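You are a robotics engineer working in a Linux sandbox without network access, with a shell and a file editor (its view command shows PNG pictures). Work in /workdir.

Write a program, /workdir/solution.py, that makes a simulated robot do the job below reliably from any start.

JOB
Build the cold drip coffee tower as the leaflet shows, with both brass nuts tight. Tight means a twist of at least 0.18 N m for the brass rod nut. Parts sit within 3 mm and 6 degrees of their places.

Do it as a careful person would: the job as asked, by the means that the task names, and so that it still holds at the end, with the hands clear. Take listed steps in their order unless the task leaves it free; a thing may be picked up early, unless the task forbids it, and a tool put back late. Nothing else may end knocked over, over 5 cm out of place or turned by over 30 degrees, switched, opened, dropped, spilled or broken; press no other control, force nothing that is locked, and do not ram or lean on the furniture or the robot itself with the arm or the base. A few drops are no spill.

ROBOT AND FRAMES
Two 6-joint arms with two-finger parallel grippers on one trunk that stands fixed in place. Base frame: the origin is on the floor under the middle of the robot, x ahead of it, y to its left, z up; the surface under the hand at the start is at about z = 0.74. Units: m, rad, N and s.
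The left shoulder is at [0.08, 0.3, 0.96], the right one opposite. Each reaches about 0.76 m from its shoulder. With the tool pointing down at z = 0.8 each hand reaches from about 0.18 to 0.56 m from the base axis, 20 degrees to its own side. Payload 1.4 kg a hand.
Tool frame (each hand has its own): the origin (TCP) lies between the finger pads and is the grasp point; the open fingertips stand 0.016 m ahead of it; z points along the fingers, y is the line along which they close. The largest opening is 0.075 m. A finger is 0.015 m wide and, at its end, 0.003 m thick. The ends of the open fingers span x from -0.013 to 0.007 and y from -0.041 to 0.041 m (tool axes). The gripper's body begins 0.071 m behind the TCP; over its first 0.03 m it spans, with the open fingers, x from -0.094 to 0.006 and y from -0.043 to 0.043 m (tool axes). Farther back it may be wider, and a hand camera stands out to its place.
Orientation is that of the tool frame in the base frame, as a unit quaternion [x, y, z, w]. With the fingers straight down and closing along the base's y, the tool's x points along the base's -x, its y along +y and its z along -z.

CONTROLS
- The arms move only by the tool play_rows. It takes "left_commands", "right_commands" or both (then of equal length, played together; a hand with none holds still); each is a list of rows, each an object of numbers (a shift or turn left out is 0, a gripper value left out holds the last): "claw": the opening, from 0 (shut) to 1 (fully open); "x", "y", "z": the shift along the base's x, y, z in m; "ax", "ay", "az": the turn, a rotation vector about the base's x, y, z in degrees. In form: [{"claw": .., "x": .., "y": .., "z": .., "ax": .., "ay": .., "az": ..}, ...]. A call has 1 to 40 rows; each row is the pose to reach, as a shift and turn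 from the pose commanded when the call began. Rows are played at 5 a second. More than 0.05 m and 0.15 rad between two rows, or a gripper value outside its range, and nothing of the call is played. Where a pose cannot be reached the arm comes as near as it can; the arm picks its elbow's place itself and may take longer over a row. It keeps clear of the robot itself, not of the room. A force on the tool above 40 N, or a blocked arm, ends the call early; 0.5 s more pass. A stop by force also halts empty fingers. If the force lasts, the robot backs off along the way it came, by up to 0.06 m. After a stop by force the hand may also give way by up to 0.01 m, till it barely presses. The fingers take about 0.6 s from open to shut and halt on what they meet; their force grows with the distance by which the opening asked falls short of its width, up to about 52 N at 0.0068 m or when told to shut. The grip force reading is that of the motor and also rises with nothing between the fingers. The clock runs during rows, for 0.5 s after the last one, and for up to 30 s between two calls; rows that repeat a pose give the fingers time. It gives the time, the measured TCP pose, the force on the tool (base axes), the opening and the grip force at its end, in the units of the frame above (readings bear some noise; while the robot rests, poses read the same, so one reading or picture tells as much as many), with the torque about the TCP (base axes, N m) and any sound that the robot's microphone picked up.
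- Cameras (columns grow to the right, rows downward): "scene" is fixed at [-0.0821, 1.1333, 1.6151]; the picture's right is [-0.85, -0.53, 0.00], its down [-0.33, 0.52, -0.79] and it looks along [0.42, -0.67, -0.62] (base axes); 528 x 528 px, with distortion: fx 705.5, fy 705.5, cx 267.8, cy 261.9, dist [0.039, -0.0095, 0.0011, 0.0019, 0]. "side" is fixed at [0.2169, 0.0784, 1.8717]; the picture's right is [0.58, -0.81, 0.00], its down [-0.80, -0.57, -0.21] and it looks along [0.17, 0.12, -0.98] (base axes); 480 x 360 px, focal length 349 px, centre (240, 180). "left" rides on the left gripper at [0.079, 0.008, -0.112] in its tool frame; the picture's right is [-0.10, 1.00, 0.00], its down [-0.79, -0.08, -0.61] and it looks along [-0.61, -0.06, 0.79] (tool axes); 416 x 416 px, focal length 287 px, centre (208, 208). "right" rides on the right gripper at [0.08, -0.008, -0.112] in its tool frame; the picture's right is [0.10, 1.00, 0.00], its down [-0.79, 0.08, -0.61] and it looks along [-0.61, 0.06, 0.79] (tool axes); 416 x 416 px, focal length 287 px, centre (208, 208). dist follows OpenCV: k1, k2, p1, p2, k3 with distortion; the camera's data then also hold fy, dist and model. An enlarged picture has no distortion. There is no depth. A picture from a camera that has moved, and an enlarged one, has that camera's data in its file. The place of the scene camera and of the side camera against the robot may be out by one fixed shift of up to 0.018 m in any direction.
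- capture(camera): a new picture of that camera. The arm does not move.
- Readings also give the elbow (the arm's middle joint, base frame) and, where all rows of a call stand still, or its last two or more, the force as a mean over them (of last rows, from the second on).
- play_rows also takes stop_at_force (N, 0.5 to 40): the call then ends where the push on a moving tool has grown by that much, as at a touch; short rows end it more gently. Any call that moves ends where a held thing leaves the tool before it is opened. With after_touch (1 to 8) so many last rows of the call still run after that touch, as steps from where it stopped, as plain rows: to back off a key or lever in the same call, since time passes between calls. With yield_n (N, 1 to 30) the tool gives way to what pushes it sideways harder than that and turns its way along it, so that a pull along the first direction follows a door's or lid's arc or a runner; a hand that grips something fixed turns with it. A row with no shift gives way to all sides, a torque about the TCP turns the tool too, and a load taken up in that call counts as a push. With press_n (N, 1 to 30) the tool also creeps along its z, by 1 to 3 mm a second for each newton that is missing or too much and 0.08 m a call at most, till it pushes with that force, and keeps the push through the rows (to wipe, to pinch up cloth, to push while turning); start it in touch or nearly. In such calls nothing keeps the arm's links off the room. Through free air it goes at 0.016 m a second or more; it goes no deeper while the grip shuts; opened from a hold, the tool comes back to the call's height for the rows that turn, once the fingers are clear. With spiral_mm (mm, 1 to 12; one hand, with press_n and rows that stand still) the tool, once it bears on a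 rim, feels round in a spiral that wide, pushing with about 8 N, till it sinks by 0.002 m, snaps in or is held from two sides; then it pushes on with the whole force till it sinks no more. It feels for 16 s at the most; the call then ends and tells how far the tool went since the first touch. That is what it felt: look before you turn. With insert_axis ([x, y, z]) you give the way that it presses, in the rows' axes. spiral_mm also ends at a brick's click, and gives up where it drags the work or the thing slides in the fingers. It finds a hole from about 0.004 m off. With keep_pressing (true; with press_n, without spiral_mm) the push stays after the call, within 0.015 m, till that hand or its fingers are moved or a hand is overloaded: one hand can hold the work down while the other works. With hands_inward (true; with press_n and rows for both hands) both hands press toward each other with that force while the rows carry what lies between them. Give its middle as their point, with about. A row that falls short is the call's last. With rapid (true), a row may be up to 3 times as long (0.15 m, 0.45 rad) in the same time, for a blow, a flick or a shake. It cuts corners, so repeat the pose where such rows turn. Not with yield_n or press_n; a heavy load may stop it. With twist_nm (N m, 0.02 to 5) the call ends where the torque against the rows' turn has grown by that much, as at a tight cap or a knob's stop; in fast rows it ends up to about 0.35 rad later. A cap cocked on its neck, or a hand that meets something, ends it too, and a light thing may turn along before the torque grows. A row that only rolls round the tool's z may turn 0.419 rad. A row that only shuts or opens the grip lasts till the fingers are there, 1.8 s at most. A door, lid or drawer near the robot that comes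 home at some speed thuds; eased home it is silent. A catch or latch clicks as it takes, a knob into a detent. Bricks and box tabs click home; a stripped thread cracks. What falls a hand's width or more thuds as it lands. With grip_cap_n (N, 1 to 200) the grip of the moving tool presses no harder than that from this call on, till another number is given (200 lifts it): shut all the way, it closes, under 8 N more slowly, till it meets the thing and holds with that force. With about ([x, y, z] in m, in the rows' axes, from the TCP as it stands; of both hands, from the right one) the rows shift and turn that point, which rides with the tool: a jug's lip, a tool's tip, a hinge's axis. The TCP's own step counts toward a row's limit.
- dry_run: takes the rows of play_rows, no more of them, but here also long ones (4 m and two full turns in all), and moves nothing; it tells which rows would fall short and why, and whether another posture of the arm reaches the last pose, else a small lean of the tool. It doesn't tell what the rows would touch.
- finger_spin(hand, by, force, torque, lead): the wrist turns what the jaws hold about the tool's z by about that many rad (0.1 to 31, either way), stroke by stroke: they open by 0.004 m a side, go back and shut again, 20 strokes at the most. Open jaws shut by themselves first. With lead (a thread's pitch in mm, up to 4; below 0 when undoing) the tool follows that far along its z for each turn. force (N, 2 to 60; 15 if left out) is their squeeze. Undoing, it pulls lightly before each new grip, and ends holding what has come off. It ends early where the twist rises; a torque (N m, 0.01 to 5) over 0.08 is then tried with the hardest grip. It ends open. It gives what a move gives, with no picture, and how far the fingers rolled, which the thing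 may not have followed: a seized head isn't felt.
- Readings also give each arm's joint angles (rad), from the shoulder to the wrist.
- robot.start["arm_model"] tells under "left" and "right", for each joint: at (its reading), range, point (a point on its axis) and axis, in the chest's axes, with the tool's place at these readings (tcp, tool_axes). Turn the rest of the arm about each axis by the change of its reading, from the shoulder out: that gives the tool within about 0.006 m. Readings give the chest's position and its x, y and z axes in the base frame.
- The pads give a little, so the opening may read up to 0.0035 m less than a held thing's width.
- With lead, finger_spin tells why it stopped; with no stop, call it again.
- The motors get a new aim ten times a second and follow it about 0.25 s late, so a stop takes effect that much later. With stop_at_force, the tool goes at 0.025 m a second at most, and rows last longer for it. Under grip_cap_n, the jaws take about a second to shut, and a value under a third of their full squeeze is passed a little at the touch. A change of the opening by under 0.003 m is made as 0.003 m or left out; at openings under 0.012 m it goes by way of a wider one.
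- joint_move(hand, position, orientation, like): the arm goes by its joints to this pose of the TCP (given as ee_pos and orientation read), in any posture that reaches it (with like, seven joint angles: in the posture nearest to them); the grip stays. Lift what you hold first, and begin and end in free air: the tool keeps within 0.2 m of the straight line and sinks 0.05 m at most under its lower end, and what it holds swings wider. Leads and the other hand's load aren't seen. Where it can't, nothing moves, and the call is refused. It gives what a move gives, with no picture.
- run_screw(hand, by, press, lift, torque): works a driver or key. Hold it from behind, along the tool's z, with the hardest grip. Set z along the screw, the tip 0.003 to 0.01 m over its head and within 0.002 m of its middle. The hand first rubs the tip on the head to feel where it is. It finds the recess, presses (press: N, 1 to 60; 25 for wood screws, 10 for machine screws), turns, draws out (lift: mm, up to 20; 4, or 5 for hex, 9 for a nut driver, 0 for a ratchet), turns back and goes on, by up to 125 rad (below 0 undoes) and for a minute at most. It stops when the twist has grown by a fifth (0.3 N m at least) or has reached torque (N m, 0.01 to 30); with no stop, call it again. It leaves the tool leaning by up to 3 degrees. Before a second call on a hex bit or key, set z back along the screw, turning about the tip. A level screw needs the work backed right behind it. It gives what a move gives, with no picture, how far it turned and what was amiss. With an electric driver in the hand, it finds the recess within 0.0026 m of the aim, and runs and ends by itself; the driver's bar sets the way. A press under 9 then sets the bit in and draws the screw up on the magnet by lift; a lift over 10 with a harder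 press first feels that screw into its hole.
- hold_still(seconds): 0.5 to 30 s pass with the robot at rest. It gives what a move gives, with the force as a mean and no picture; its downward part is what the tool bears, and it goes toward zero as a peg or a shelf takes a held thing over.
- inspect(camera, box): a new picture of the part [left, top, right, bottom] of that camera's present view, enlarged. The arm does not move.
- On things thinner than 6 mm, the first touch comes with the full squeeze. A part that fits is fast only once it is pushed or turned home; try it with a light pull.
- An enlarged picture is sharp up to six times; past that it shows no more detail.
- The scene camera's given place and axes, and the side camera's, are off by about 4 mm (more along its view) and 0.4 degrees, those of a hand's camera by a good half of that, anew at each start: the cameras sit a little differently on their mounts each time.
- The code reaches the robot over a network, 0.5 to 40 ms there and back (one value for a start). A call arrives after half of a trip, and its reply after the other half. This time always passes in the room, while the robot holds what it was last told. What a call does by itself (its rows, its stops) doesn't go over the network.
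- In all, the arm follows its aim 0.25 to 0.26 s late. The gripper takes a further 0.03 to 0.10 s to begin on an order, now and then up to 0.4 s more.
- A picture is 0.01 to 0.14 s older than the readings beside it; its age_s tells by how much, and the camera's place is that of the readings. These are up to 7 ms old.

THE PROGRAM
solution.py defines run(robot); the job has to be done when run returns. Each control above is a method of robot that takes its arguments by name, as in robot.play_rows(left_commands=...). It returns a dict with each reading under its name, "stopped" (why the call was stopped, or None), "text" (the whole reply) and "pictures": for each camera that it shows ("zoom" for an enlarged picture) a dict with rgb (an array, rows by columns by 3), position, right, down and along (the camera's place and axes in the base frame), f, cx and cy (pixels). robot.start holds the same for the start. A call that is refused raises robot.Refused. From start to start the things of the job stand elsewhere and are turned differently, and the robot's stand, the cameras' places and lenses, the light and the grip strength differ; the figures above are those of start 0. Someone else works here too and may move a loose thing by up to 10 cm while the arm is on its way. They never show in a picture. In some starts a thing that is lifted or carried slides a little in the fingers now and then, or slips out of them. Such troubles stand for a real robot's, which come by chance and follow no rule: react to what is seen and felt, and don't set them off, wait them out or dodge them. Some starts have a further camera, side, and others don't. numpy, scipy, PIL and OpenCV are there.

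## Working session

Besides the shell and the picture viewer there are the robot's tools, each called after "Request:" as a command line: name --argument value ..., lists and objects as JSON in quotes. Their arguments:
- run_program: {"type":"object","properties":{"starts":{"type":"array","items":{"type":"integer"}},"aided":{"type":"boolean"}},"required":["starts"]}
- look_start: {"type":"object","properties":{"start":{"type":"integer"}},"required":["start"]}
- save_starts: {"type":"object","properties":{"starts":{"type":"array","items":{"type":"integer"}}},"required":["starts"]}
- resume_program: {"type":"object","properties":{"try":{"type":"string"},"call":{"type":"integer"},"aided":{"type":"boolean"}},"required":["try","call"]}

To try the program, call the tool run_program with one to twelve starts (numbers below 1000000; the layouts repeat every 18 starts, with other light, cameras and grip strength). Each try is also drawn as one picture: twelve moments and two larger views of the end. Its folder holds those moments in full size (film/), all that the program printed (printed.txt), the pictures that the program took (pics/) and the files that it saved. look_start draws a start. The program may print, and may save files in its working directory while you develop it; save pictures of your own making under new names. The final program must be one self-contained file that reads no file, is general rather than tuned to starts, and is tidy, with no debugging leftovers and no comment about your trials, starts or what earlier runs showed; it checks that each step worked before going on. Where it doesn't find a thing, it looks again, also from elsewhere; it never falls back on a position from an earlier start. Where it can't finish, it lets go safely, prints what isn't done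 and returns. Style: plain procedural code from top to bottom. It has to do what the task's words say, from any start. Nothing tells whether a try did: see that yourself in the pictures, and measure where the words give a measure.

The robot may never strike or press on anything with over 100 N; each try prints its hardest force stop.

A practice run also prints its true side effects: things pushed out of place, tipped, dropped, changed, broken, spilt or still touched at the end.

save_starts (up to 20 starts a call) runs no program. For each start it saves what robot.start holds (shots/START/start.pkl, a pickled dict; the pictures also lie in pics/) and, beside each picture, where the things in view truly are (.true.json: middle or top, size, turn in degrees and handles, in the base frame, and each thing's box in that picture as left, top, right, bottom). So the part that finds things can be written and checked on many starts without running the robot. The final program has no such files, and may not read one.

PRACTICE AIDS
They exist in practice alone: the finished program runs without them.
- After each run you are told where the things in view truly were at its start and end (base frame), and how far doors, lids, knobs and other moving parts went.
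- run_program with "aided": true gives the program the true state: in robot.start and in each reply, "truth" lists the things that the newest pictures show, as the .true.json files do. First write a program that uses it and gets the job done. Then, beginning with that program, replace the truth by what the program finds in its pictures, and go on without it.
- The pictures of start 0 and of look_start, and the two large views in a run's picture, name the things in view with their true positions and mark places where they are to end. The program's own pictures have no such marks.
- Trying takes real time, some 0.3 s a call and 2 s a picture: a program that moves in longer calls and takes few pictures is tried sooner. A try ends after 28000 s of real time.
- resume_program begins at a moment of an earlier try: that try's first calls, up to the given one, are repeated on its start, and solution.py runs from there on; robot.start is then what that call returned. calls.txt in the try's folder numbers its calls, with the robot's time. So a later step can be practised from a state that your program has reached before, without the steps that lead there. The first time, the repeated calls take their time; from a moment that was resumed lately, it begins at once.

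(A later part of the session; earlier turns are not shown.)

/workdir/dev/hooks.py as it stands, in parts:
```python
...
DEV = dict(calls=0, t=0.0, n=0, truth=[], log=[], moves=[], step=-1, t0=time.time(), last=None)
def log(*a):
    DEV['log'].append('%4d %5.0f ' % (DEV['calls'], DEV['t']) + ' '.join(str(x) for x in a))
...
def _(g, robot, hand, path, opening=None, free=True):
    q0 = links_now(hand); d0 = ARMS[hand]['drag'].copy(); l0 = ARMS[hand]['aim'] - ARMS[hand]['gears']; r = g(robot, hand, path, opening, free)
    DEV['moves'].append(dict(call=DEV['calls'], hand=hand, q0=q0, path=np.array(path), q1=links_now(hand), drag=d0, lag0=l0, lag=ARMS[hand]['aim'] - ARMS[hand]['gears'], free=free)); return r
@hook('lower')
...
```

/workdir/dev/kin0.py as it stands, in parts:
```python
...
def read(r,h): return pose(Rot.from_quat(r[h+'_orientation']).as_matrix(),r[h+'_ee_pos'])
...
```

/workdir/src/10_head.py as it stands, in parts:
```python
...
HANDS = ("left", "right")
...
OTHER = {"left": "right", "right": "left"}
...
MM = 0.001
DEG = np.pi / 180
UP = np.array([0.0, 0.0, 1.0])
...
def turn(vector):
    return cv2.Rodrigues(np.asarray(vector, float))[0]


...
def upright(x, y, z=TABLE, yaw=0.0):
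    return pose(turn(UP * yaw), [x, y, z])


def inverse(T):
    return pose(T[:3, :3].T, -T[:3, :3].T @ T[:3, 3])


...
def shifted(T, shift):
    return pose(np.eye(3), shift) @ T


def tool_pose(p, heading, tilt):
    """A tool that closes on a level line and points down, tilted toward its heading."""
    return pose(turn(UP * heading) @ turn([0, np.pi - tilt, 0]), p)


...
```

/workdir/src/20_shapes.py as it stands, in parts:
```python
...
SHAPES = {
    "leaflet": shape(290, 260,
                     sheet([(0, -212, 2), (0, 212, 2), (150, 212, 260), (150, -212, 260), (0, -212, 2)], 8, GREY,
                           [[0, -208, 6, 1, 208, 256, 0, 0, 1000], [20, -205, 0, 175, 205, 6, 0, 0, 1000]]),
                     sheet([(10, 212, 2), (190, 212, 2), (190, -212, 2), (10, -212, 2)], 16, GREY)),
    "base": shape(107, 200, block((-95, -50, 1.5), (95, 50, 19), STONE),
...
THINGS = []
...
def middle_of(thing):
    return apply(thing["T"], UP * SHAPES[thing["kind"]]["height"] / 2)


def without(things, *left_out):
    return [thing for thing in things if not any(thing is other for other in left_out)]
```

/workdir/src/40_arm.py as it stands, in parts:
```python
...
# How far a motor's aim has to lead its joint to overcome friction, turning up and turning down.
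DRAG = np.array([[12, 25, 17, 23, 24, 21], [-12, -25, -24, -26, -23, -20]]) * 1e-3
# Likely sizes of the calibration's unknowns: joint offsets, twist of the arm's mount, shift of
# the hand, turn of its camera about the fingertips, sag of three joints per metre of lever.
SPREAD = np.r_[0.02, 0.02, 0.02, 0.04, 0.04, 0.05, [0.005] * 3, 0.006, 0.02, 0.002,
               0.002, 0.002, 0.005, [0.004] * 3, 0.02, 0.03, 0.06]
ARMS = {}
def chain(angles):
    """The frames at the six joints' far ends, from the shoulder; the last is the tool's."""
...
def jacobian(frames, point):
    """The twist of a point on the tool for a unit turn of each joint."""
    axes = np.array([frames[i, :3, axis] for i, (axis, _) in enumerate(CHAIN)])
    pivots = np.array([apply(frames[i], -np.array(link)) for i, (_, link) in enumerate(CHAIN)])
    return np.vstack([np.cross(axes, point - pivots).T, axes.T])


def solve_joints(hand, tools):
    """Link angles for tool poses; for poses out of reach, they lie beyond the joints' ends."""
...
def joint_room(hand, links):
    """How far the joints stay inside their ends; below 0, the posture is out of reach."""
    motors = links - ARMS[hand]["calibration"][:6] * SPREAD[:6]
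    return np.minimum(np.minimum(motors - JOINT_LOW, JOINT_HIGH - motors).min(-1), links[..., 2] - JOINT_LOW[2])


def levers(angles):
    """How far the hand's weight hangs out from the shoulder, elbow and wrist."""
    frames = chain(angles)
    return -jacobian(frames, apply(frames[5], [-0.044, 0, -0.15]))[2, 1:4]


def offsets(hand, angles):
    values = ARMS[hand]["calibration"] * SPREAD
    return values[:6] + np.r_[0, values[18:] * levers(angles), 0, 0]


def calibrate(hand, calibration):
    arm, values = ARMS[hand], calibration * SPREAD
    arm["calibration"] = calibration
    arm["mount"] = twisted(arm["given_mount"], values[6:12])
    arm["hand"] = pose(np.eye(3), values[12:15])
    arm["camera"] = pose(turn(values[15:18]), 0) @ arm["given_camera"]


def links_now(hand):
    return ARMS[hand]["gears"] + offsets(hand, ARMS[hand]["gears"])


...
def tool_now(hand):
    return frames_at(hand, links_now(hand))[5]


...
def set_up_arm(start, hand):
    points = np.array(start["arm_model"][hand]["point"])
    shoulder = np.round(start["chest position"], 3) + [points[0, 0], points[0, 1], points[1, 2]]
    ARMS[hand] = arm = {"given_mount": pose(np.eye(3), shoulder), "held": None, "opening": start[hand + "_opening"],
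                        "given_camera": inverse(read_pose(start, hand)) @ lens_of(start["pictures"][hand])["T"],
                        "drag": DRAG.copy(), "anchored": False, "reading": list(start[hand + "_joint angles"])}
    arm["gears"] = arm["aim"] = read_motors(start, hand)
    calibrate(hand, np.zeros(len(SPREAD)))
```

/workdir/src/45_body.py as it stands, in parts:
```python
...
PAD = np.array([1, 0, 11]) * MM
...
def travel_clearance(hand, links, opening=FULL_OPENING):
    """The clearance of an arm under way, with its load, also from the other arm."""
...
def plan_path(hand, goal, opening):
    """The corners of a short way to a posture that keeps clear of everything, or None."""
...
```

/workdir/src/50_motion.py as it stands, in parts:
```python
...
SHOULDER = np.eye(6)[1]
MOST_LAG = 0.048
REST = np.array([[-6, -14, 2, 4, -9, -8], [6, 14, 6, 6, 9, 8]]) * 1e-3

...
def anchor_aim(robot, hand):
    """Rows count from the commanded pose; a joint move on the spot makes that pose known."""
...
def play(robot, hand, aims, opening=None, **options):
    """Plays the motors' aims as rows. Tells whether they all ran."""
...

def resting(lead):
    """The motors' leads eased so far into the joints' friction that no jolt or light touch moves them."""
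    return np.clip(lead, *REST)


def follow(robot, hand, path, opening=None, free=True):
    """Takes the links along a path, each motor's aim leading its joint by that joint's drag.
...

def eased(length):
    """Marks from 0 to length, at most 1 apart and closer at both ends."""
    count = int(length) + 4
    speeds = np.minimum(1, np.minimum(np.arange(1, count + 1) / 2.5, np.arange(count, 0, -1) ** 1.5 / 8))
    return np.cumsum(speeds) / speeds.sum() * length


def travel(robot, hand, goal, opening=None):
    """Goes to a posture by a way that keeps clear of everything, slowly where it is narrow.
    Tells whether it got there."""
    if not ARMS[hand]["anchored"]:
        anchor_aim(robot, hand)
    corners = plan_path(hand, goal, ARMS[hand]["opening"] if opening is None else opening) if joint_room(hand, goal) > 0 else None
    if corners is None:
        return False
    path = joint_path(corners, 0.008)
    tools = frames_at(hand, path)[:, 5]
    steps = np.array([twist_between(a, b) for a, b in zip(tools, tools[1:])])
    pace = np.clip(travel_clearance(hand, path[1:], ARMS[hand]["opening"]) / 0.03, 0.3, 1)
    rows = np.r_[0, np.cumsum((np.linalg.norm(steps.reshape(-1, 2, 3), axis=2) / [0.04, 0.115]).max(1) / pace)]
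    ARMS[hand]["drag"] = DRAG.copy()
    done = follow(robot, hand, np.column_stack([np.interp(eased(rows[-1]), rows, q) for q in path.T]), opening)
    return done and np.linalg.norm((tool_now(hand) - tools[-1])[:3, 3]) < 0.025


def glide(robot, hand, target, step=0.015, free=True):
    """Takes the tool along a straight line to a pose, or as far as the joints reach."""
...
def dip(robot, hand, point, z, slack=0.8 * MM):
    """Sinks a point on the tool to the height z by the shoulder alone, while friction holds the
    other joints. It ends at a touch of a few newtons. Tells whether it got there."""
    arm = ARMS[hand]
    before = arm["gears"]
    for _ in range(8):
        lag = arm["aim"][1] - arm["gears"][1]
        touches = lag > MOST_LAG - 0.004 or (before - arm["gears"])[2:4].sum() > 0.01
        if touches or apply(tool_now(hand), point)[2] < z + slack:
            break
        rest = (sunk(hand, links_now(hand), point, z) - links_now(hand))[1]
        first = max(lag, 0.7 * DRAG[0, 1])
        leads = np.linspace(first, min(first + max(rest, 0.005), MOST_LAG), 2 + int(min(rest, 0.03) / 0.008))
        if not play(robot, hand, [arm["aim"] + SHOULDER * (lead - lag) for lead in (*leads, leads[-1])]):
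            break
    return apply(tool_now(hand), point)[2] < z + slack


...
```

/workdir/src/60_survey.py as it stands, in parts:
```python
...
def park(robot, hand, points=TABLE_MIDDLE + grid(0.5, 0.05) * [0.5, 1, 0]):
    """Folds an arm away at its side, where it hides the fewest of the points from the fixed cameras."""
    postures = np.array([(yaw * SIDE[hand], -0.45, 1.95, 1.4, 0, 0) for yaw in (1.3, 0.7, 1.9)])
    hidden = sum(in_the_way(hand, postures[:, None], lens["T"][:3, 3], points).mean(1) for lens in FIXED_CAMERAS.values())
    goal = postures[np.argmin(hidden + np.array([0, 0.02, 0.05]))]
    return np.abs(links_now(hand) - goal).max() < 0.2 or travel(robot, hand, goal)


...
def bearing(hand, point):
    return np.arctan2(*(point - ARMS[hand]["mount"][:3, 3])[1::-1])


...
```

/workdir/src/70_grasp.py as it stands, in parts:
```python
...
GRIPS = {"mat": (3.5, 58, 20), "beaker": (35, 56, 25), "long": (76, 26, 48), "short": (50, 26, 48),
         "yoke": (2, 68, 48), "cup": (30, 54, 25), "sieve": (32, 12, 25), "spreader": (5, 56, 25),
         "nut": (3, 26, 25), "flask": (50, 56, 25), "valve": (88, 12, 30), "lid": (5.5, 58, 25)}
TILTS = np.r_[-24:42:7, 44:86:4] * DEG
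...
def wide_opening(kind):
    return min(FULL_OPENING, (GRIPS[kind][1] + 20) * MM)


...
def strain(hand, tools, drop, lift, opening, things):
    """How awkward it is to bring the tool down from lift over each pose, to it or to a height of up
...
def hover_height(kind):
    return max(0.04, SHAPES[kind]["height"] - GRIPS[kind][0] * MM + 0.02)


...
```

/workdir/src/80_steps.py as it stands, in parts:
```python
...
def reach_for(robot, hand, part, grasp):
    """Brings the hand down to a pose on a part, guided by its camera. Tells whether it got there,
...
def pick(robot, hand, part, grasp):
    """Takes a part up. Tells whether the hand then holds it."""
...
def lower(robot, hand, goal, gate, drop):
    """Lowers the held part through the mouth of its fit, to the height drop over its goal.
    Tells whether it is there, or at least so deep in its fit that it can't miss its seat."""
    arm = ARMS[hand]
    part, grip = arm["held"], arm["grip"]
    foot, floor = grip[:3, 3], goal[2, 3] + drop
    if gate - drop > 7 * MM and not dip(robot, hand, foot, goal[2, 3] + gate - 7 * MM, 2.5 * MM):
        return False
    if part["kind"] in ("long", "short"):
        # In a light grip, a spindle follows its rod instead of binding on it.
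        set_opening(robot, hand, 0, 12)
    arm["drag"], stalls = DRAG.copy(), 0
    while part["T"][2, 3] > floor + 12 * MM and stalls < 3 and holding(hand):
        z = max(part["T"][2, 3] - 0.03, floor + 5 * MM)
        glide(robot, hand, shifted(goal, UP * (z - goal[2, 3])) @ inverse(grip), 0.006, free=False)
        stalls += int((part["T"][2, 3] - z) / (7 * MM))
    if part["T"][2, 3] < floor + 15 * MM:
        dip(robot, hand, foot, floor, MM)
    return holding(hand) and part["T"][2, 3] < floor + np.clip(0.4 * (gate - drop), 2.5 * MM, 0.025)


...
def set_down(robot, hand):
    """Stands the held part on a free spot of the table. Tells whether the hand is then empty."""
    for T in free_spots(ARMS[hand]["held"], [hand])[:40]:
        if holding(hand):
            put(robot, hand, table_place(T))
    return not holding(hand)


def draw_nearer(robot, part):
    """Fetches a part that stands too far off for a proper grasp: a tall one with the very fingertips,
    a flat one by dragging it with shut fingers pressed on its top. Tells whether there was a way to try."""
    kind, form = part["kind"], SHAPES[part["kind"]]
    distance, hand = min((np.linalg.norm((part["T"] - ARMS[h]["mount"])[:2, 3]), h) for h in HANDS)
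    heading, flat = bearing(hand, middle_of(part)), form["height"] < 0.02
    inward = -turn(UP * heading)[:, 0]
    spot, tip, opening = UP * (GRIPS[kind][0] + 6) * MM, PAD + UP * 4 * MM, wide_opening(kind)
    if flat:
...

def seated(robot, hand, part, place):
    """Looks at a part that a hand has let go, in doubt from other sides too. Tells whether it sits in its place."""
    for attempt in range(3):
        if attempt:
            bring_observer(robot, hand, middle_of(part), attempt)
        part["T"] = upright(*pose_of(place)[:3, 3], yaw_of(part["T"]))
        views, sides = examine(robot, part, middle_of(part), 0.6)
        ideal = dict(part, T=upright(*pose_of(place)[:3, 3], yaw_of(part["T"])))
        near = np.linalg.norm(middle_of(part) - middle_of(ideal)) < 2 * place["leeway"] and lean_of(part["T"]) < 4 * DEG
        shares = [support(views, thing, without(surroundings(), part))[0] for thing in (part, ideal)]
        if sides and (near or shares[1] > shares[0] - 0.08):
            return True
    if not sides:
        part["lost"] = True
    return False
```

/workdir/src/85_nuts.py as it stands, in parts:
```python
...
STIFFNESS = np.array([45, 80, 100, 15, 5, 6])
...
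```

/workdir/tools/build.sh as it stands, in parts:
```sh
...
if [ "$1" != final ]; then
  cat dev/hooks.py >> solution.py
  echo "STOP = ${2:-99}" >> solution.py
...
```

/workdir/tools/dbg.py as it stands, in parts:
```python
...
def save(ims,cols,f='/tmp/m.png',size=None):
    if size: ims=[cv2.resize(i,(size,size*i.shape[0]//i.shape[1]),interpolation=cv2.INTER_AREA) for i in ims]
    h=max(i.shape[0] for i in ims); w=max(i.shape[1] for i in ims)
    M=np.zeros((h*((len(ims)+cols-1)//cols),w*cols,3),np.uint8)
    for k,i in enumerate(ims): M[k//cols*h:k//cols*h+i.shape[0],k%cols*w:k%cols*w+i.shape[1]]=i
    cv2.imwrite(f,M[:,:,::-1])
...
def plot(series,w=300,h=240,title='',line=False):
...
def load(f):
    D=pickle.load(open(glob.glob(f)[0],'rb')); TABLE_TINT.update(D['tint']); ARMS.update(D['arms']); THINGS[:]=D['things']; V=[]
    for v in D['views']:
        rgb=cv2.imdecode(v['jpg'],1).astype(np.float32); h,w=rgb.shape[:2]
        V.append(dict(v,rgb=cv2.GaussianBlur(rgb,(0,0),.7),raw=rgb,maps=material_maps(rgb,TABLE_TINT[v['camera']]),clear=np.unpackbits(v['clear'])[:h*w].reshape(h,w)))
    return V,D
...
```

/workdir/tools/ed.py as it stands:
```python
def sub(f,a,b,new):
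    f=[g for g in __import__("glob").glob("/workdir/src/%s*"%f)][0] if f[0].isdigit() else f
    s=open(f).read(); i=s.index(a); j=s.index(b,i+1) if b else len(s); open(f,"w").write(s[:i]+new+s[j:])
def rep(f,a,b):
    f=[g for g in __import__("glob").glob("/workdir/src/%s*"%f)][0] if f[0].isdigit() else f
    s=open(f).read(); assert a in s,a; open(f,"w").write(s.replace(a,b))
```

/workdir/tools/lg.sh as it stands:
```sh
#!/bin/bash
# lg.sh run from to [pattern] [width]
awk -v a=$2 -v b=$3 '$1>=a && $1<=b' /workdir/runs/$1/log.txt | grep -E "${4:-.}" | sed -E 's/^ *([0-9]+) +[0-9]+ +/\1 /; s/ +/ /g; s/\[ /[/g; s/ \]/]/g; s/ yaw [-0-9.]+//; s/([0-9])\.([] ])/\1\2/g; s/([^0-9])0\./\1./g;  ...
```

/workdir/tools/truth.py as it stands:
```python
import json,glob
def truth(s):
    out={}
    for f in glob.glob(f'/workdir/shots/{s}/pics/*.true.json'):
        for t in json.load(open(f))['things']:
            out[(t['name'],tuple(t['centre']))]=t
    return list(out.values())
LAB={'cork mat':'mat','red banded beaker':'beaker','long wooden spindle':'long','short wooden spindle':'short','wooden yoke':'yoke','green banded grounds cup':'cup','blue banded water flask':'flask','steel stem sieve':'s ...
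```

```bash
cd /workdir && cat > /tmp/e.py <<'E'
exec(open('/workdir/tools/ed.py').read())
sub('50','def travel','    path = joint_path','''def back_out(robot, hand):
    """Draws the tool out of a narrow spot, on the freest straight line between up and backward."""
    tool = tool_now(hand)
    lines = np.array([[shifted(tool, (up * UP - (1 - up) * tool[:3, 2]) * length) for length in np.arange(1, 13) * 0.01]
                      for up in (1, 0.75, 0.5, 0.25, 0)])
    links = solve_joints(hand, lines)
    free = np.minimum(travel_clearance(hand, links, ARMS[hand]["opening"]), joint_room(hand, links).clip(0, 6 * MM))
    glide(robot, hand, lines[free.sum(1).argmax(), -1], 0.012)


def travel(robot, hand, goal, opening=None):
    """Goes to a posture by a way that keeps clear of everything, slowly where it is narrow.
    Tells whether it got there."""
    width = ARMS[hand]["opening"] if opening is None else opening
    if not ARMS[hand]["anchored"]:
        anchor_aim(robot, hand)
    if travel_clearance(hand, links_now(hand)[None], width)[0] < 5 * MM:
        back_out(robot, hand)
    corners = plan_path(hand, goal, width) if joint_room(hand, goal) > 0 else None
    if corners is None:
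        return False
''')
sub('80','def draw_nearer','def seated','''def lift_nearer(robot, hand, part):
    """Pinches a part as little short of its middle as need be, and stands it nearer. Tells whether there was a way to try."""
    kind, heading = part["kind"], bearing(hand, middle_of(part))
    height, width, _ = GRIPS[kind]
    for short in np.arange(2, 6 + width / 4, 2):
        spot = part["T"][:3, 3] + turn(UP * heading) @ [-short * MM, 0, (height + 5) * MM]
        tools = np.array([tool_pose(spot, heading, tilt * DEG) @ upright(*-PAD) for tilt in range(30, 90)])
        costs = strain(hand, tools, 0, hover_height(kind), wide_opening(kind), THINGS)[0][0]
        if np.isfinite(costs.min()):
            return not pick(robot, hand, part, inverse(part["T"]) @ tools[costs.argmin()]) or set_down(robot, hand)
    return False


def drag_nearer(robot, hand, part):
    """Drags a flat part toward the robot, with shut fingers in its hole. Tells whether there was a way to try."""
    heading = bearing(hand, middle_of(part))
    inward = -turn(UP * heading)[:, 0]
    spot = part["T"][:3, 3] + UP * (SHAPES[part["kind"]]["height"] + 5 * MM) + inward * 4 * MM
    tools = np.array([tool_pose(spot, heading + aside * DEG, tilt) @ upright(0, 0, 0, roll * DEG) @ upright(*-PAD)
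                      for tilt in TILTS[8:] for aside in (-12, 0, 12) for roll in range(-105, 106, 15)])
    costs = strain(hand, tools, 0, 0.03, 0.0, without(THINGS, part))[0][0]
    tool = tools[costs.argmin()]
    if np.isfinite(costs.min()) and travel(robot, hand, solve_joints(hand, shifted(tool, UP * 0.03)), 0.0):
        if reach_for(robot, hand, part, inverse(part["T"]) @ tool)[0]:
            way = np.array([shifted(tool_now(hand), inward * length) for length in np.linspace(0, 0.08, 16)])
            follow(robot, hand, solve_joints(hand, way) + SHOULDER * 0.03, free=False)
            part["T"], part["lost"] = shifted(part["T"], inward * 0.06), True
        glide(robot, hand, shifted(tool_now(hand), UP * 0.04), 0.01, free=False)
    return np.isfinite(costs.min())


def draw_nearer(robot, part):
    """Fetches a part that stands too far off for a proper grasp. Tells whether there was a way to try."""
    distance, hand = min((np.linalg.norm((part["T"] - ARMS[h]["mount"])[:2, 3]), h) for h in HANDS)
    fetch = drag_nearer if part["kind"] in ("lid", "yoke") else lift_nearer
    return distance > 0.62 and park(robot, OTHER[hand], middle_of(part)[None]) and fetch(robot, hand, part)


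''')
E
python3 /tmp/e.py; tools/lg.sh 020_start17 1112 1165 . 190; tools/lg.sh 020_start17 1241 1275 'refit|find|MOV|set_|seat|plan' 190;  cat > /tmp/p.py <<'E'
exec(open('/workdir/tools/dbg.py').read())
M=pickle.load(open('runs/020_start17/moves.pkl','rb'))
for m in M:
    if 1141<m['call']<1152: print(m['call'],len(m['path']),m['q0'] if m['call']==1143 else '',((m['path'][-1]-m['q0'])*1e3).round().astype(int),((m['q1']-m['q0'])*1e3).round().astype(int))
E
python3 /tmp/p.py
```

```text
1113 dip T 2 -.6 dq [1 10 1 -2 2 0] lag [-6 24 3 6 -9 7]
1114 opening (0, 25) .0551 21.2
1115 pick T
1118 bring_observer F
1121 refit flask 2 [4 4.9 205.5] lean [-.5 -.3] moved [-1.2 -.4 .5 -.1 -.1 0] le .83/.6 [-.8 -1.1 .1] ri .84/.3 [1.1 -1 -1.6] sc .82/.4 [0 -.1 -.3]
1138 poise T 17 [0 -.6 0 -.5 -.4 .2] h 3.7 el 1.05
1142 refit flask 2 [.7 .8 193.8] lean [-.1 -.3] moved [-1 1.1 .1 .9 1 -0] le .95/.6 [-1.2 -.5 .3] ri .79/.3 [.9 -1.3 -1.4] sc .83/.4 [0 -.1 -.3] si .00/.0 [-0 .6 -0]
1162 poise F 20 [-2.9 3.1 0 -1 -.2 0] h 6.4 el 1.15
1162 line_up F
1246 refit flask 2 [155.7 118.6 26.7] lean [-1.9 -2.1] moved [-1 1.5 -.3 1.3 .8 -0] le .95/.6 [-.5 -3.1 -2.2] ri .80/.5 [1.1 -1.7 -.9] sc .89/.4 [0 -0 0] si .00/.2 [-.3 .1 -.1]
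1250 find_tower F
1250 refit flask 2 [155.7 118.6 26.8] lean [-2 -2.2] moved [-1 1.6 -.2 1.3 .9 -0] le .95/.6 [-.2 -3.2 -2.2] ri .81/.5 [1.5 -1.6 -.9] sc .88/.4 [.1 0 .1] si .00/.2 [-.1 .2 -0]
1256 refit flask 2 [146.1 109.4 24] lean [1.1 .4] moved [.5 1.7 -.4 .1 .4 0] le .88/.6 [.4 -1.7 -2.4] ri .83/.5 [1.4 -1.7 -.8] sc .88/.4 [.1 -0 .1] si .00/.4 [-.2 .2 -0]
1260 find_tower F
1260 refit flask 2 [146.1 109.3 24] lean [1.1 .5] moved [.5 1.6 -.5 .1 .3 0] le .89/.6 [.4 -1.7 -2.4] ri .83/.5 [1.4 -1.8 -.8] sc .86/.4 [.1 -0 .1] si .00/.4 [-.2 .2 -0]
1265 set_down T
1265 plan flask [339.1 10.2 740.5] ('right', 'tilt 25', T) 4.7s
1271 find_again T
1271 MOVED
1271 refit flask 1 [197.6 161.3 0] lean [0 0] moved [.3 -.6 0 0 0 0] ri .84/1.0 [1.2 .3 -1.1] sc .88/1.0 [.2 -.2 -.2] si .00/.7 [-0 .3 0]
1272 plan flask [291.6 59.4 740] ('right', 'tilt 25', T) 4.2s
1275 refit flask 2 [198.3 161.4 0] lean [0 0] moved [.1 .7 0 0 0 0] ri .80/1.0 [1.3 1 -.9] sc .87/1.0 [-0 0 .1]
1143 1 [-0.84  0.68  1.05  0.58 -0.   -0.03] [ 0  0  0 -4  0  3] [-1  1  8 -8 -1  5]
1144 1  [  0 -10   0   0   0   0] [ 0 -8  0  2  0  0]
1145 1  [ 0  0  0 -5  0  0] [ 1  0  3 -3  0  0]
1146 1  [ 0  0  0 -4  3  0] [ 0  0  2 -4  3  0]
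1147 1  [ 0  0  0 -3  0  0] [ 1  0  2 -8  0  0]
1148 1  [0 0 0 4 0 0] [ 0  0  0 18  0  0]
1149 1  [ 0 -8  0  0  0  0] [ -2 -19  16  -2  -3   0]
1150 1  [  0  10  -6 -21   0  -1] [ 1 17 -8 -9  1  0]
1151 1  [ 0 -9  0  0  0  0] [2 0 3 0 3 0]
```

```bash
cd /workdir && cat > /tmp/p.py <<'E'
exec(open('/workdir/tools/dbg.py').read())
import re
R={}
for r in glob.glob('runs/0[12][80]_start*'):
    try: M=pickle.load(open(r+'/moves.pkl','rb'))
    except: continue
    if '010' in r: continue
    spans=[];kind=None;t=None
    for l in open(r+'/log.txt'):
        w=l.split()
        if len(w)<4: continue
        if w[2]=='plan': kind=w[3]
        if w[2:4]==['pick','True']: t=int(w[0])
        if w[2]=='opening' and t and not w[3].startswith('(0,'): spans.append((t,int(w[0]),kind)); t=None
    for m in M:
        if not m['free']: continue
        k=next((k for a,b,k in spans if a<=m['call']<b),None)
        P=np.vstack([m['q0'],m['path']]); d=P[-1]-P[max(0,len(P)-4)]; F=chain(m['q1']); lev=-jacobian(F,F[5,:3,3])[2]/STIFFNESS
        for j in (1,2,3):
            if abs(d[j])>.006:
                s=int(d[j]<0); R.setdefault(k,[]).append((j,s,lev[j],P[-1][j]-m['q1'][j]+m['drag'][s][j]))
N=np.array(R[None]); base={(j,s):np.median(N[(N[:,0]==j)&(N[:,1]==s),3]) for j in(1,2,3) for s in(0,1)}; print({k:round(v*1e3) for k,v in base.items()})
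for k,A in R.items():
    A=np.array(A); e=A[:,3]-[base[j,s] for j,s in A[:,:2].astype(int)]
    print(k,len(A),*['%.1f'%np.median(-e[m]/A[m,2]) for j in(1,2,3) for s in(0,1) for m in[(A[:,0]==j)&(A[:,1]==s)]])
E
python3 /tmp/p.py 2>/dev/null; tools/lg.sh 020_start17 350 432 'refit|seat|TRUTH' 170 | tail -14
```

```text
{(1, 0): 27, (1, 1): -20, (2, 0): 16, (2, 1): -24, (3, 0): 23, (3, 1): -25}
None 2875 0.0 0.0 0.0 0.0 0.0 -0.0
mat 76 -0.1 nan 0.6 -2.1 -0.6 0.4
beaker 71 0.9 3.6 0.2 0.8 -2.7 1.3
long 145 0.9 2.1 -0.6 0.1 0.1 0.5
yoke 135 1.4 2.9 0.5 1.5 0.1 0.4
cup 59 1.7 3.9 1.4 1.0 1.4 0.3
sieve 103 1.0 3.3 -0.2 0.9 -0.3 0.9
spreader 73 0.7 3.2 0.2 2.9 -0.0 0.9
short 134 1.0 2.3 0.1 0.7 -0.0 0.2
nut 113 1.0 3.4 0.8 1.6 0.4 -0.2
flask 143 -0.5 3.1 2.2 6.6 -0.4 0.2
valve 14 1.7 1.5 2.5 -1.3 -0.3 0.2
lid 30 -1.0 2.5 5.3 3.7 -2.0 -0.9
362 refit sieve 2 [-.7 1.8 106.6] lean [.7 .6] moved [-1.1 -.7 1.1 -.7 -.6 0] le .82/.7 [-0 .7 -1.2] ri .81/.7 [1.5 .4 -1] sc .87/.6 [.1 -.3 -.4] si .82/.2 [0 -.1 -0]
367 refit sieve 2 [-.7 2.7 106.6] lean [.5 -1] moved [-2.4 -1.1 1.1 -.5 1 0] le .99/.4 [1.6 .1 -1.8] ri .81/.7 [1.6 .5 -1] sc .87/.6 [.1 -.3 -.4] si .96/.2 [-0 -.1 -0]
372 refit sieve 2 [-1.4 1.7 106.6] lean [1.8 .8] moved [-.9 -1.7 1.1 -1.8 -.8 -0] le .85/.4 [-.8 -.6 -1.1] ri .79/.7 [1.5 .6 -1.1] sc .87/.6 [.1 -.2 -.4] si .80/.2 [0 -.1
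372 TRUTH green banded grounds cup [.453, -.14, .87] [.842, .898] 0 -163.0
372 seated F
377 refit sieve 2 [-1.2 1.8 106.6] lean [1.8 .8] moved [-.2 .2 0 0 0 0] ri .85/.8 [1.5 -0 -.9] sc .82/.6 [.1 -.1 -.2]
379 refit sieve 1 [-1.6 1 106.6] lean [1.8 .8] moved [.7 -.4 0 0 0 0] ri .79/.7 [2.3 -.5 -1.2]
394 refit sieve 2 [.1 -.5 172.7] lean [3.6 -4.3] moved [.9 .9 1 -3.6 4.1 -0] le .64/.7 [.3 .8 -2] ri .83/.7 [1.5 .9 -.6] sc .94/.6 [-0 -.2 -.3]
405 refit sieve 2 [.8 -.4 162.9] lean [.5 .6] moved [0 .2 -.6 -1.2 .1 -0] le .57/.6 [.1 .9 -1.8] ri .75/.7 [1.2 .7 -.8] sc 1.00/.6 [0 -.2 -.3]
421 refit sieve 2 [-1.8 1.3 106.6] lean [1.3 .7] moved [-.5 -1.9 1.1 -1.3 -.7 0] le .89/.6 [0 1 -1.6] ri .82/.7 [1.3 .9 -.8] sc .85/.6 [.1 -.2 -.4] si .80/.3 [-0 -.1 -0]
426 refit sieve 2 [-1.9 1.6 107] lean [1 .3] moved [-1.6 -1.8 1.5 -1 -.4 -0] le .95/.4 [1.8 .1 -1.6] ri .87/.7 [1.3 .8 -.8] sc .84/.6 [.1 -.3 -.3] si .86/.3 [0 -.2 -0]
431 refit sieve 2 [-.3 .8 106.4] lean [-.9 1.2] moved [-.7 -.2 .9 .9 -1.2 -0] le .81/.6 [-.3 .1 -.5] ri .80/.7 [1.2 1.1 -.9] sc .79/.6 [.1 -.2 -.4] si .59/.3 [0 -.1 -0]
431 TRUTH steel stem sieve [.453, -.141, .867] [.846, .889] 0 -28.0
431 seated T
```

```bash
cd /workdir && cat > /tmp/p.py <<'E'
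exec(open('/workdir/tools/dbg.py').read())
import collections
ims=[]
for r in ['020_start1','020_start11','020_start17','018_start14']:
    n=[int(l.split()[4]) for l in open('runs/'+r+'/log.txt') if ' poise ' in l]; print(r,len(n),np.histogram(n,[0,3,6,10,15,19,30])[0])
for r,h in [('020_start17','left'),('020_start17','right'),('020_start11','right')]:
    M=[m for q in (r,r.replace('020','018')) for m in pickle.load(open('runs/'+q+'/moves.pkl','rb')) if m['hand']==h and m['free']]
    for j in (1,2,3):
        S=[[],[],[]]
        for m in M:
            P=np.vstack([m['q0'],m['path']]); d=(P[-1]-P[max(0,len(P)-4)])[j]; mv=(m['q1']-m['q0'])[j]
            if abs(d)>.002 and mv*np.sign(d)>.002: S[int(d<0)].append((m['q1'][j],1e3*(P[-1][j]-m['q1'][j]+m['drag'][int(d<0)][j])))
            elif len(P)==2 and abs(d)<1e-4: S[2].append((m['q1'][j],mv*1e3))
        ims.append(plot([np.array(s).T for s in S],330,240,'%s %s j%d'%(r[-2:],h,j)))
save(ims,3)
E
python3 /tmp/p.py
```

```text
020_start1 39 [13 19  3  4  0  0]
020_start11 32 [14  8  8  2  0  0]
020_start17 54 [23 14 10  2  1  4]
018_start14 27 [11  9  4  2  0  1]
```

View /tmp/m.png

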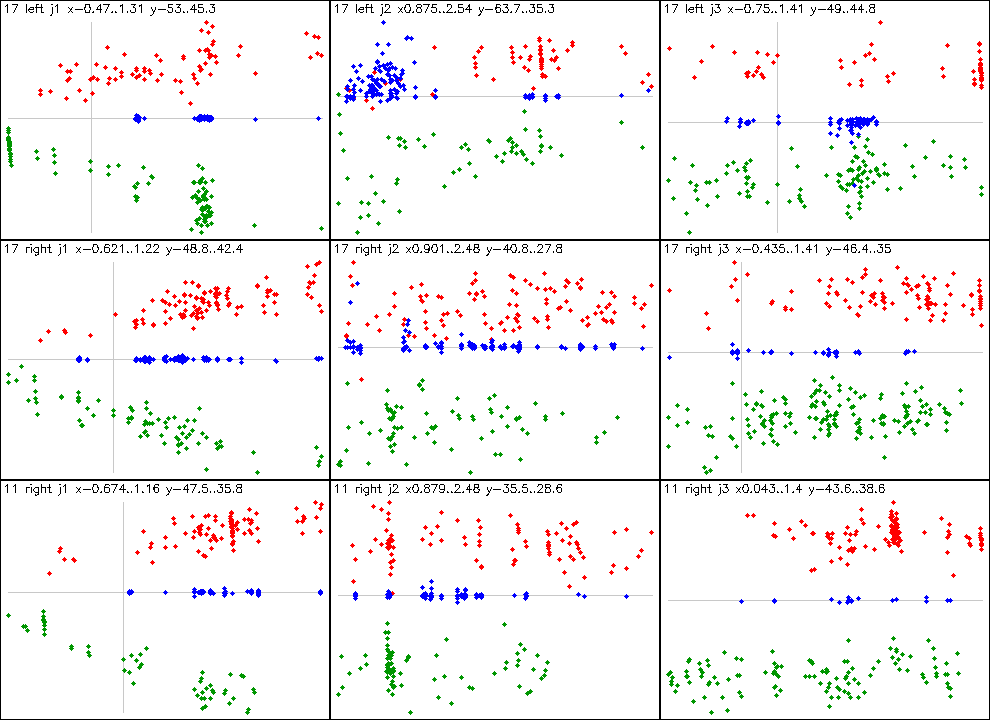

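```bash
cd /workdir && cat > /tmp/p.py <<'E'
exec(open('/workdir/tools/dbg.py').read())
M=[m for q in glob.glob('runs/018*/moves.pkl')+glob.glob('runs/020*/moves.pkl') for m in pickle.load(open(q,'rb')) if m['free']]
for j in range(6):
  for s in (0,1):
    A=[]
    for m in M:
        P=np.vstack([m['q0'],m['path']]); d=(P[-1]-P[max(0,len(P)-4)])[j]; mv=(m['q1']-m['q0'])[j]
        if abs(d)>.002 and mv*np.sign(d)>.002 and int(d<0)==s: A.append((abs(levers(m['q1'])[np.clip(j-1,0,2)]),1e3*(P[-1][j]-m['q1'][j]+m['drag'][s][j])))
    A=np.array(A); c=np.polyfit(*A.T,1); print(j,s,len(A),c.round(1),'sd %.1f -> %.1f'%(A[:,1].std(),(A[:,1]-np.polyval(c,A[:,0])).std()),'mean %.0f'%A[:,1].mean(),np.percentile(A[:,0],[5,50,95]))
print(levers(np.array([0,.7,1.5,.6,0,0])))
E
python3 /tmp/p.py
```

```text
0 0 426 [-13.7  15.4] sd 21.1 -> 21.0 mean 11 [0.14 0.32 0.52]
0 1 541 [ 17.1 -16.9] sd 16.8 -> 16.7 mean -11 [0.14 0.38 0.49]
1 0 674 [48.3  5.7] sd 7.2 -> 5.3 mean 25 [0.2  0.42 0.56]
1 1 532 [-78.3  -2.8] sd 12.0 -> 6.1 mean -26 [0.14 0.3  0.48]
2 0 654 [16.6 11.2] sd 9.0 -> 9.0 mean 16 [0.2  0.26 0.32]
2 1 487 [-105.4    5.3] sd 8.1 -> 7.7 mean -24 [0.25 0.28 0.32]
3 0 644 [50.4 21.2] sd 5.5 -> 5.4 mean 23 [0.02 0.03 0.08]
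3 1 842 [  1.7 -27.8] sd 12.1 -> 12.1 mean -28 [0.02 0.05 0.08]
4 0 542 [-44.2  21.3] sd 3.9 -> 3.8 mean 19 [0.02 0.04 0.08]
4 1 656 [ 25.3 -20.8] sd 3.8 -> 3.8 mean -20 [0.01 0.03 0.08]
5 0 488 [-18.9  15.9] sd 4.9 -> 4.9 mean 15 [0.02 0.03 0.08]
5 1 617 [  5.7 -16.6] sd 4.3 -> 4.3 mean -16 [0.01 0.03 0.08]
[0.43 0.26 0.03]
```

```bash
cd /workdir && cat > /tmp/e.py <<'E'
exec(open('/workdir/tools/ed.py').read())
rep('40','''DRAG = np.array([[12, 25, 17, 23, 24, 21], [-12, -25, -24, -26, -23, -20]]) * 1e-3
''','''# The shoulder's friction grows by the second table's amount for each metre of lever.
DRAG = np.array([[11, 5, 17, 23, 24, 21], [-11, -3, -24, -26, -23, -20]]) * 1e-3
DRAG_PER_LEVER = np.array([[0, 48, 0, 0, 0, 0], [0, -76, 0, 0, 0, 0]]) * 1e-3
''')
rep('40','"drag": DRAG.copy(), "anchored"','"anchored"')
rep('40','''    calibrate(hand, np.zeros(len(SPREAD)))
''','''    calibrate(hand, np.zeros(len(SPREAD)))
    forget_friction(hand)
''')
rep('50','MOST_LAG = 0.048\n','TOUCH_LAG = 0.022\n')
sub('50','def resting','def eased','''def usual_drag(links):
    return DRAG + DRAG_PER_LEVER * abs(levers(links)[0])


def forget_friction(hand):
    ARMS[hand].update(friction=np.ones((2, 6)), rest=REST)


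def follow(robot, hand, path, opening=None, free=True):
    """Takes the links along a path, each motor's aim leading its joint by that joint's drag. In free air,
    the lag left at the end tells the friction anew, and a joint that crept gets another resting lead."""
    arm = ARMS[hand]
    anchor = links_now(hand)
    lead = np.clip(arm["aim"] - arm["gears"], *arm["rest"])
    zero = arm["gears"] - anchor + offsets(hand, anchor)
    way, aims = np.zeros(6), []
    for links in path:
        moves = np.abs(links - anchor) > 0.0008
        way = np.where(moves, np.sign(links - anchor), way)
        anchor = np.where(moves, links, anchor)
        lead = np.select([way > 0, way < 0], arm["friction"] * usual_drag(anchor), lead)
        aims.append(zero + anchor - offsets(hand, anchor) + lead)
    done = play(robot, hand, aims + [aims[-1], aims[-1], aims[-1] - lead + np.clip(lead, *arm["rest"])], opening)
    if done and free:
        friction = np.clip((aims[-1] - arm["gears"]) / usual_drag(anchor), 0.1, 2.0)
        arm["friction"] = np.where([way > 0, way < 0], friction, arm["friction"])
        crept = np.sign(np.trunc((links_now(hand) - anchor) / 0.002)) * (way == 0)
        arm["rest"] = np.clip(arm["rest"] - 0.006 * crept, REST - 0.018, REST + 0.006)
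    return done


''')
rep('50','REST = np','# At rest, the leads are eased so far into the joints\' friction that no jolt or light touch moves them.\nREST = np')
rep('50','ARMS[hand]["drag"] = DRAG.copy()','forget_friction(hand)')
rep('85','ARMS[hand]["drag"] = DRAG.copy()','forget_friction(hand)')
rep('80','    arm["drag"], stalls = DRAG.copy(), 0\n','    forget_friction(hand)\n    stalls = 0\n')
rep('50','    before = arm["gears"]\n','    before, drag = arm["gears"], usual_drag(arm["gears"])[0, 1]\n')
rep('50','lag > MOST_LAG - 0.004','lag > drag + 0.8 * TOUCH_LAG')
rep('50','0.7 * DRAG[0, 1]','0.7 * drag')
rep('50','MOST_LAG)','drag + TOUCH_LAG)')
rep('dev/hooks.py',"d0 = ARMS[hand]['drag'].copy()","d0 = ARMS[hand]['friction'] * usual_drag(path[-1])")
rep('dev/hooks.py',"free=free))","free=free, rest=ARMS[hand]['rest'], wrench=DEV['last'][hand + '_force'] + DEV['last'][hand + '_torque']))")
E
python3 /tmp/e.py; grep -n "drag\"\|MOST_LAG\|resting(" src/*; grep -l "left the tool" runs/*/log.txt; grep -h "left the tool" runs/01[0-8]*/log.txt | head
```

```text
runs/015_start3/log.txt
runs/016_start8/log.txt
runs/020_start1/log.txt
runs/020_start11/log.txt
runs/020_start17/log.txt
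 853  1280 STOPPED stopped in row 14 (left hand): the held thing left the tool; the commanded pose is now the measured one
1027  1465 STOPPED stopped in row 6 (left hand): the held thing left the tool; the commanded pose is now the measured one
```

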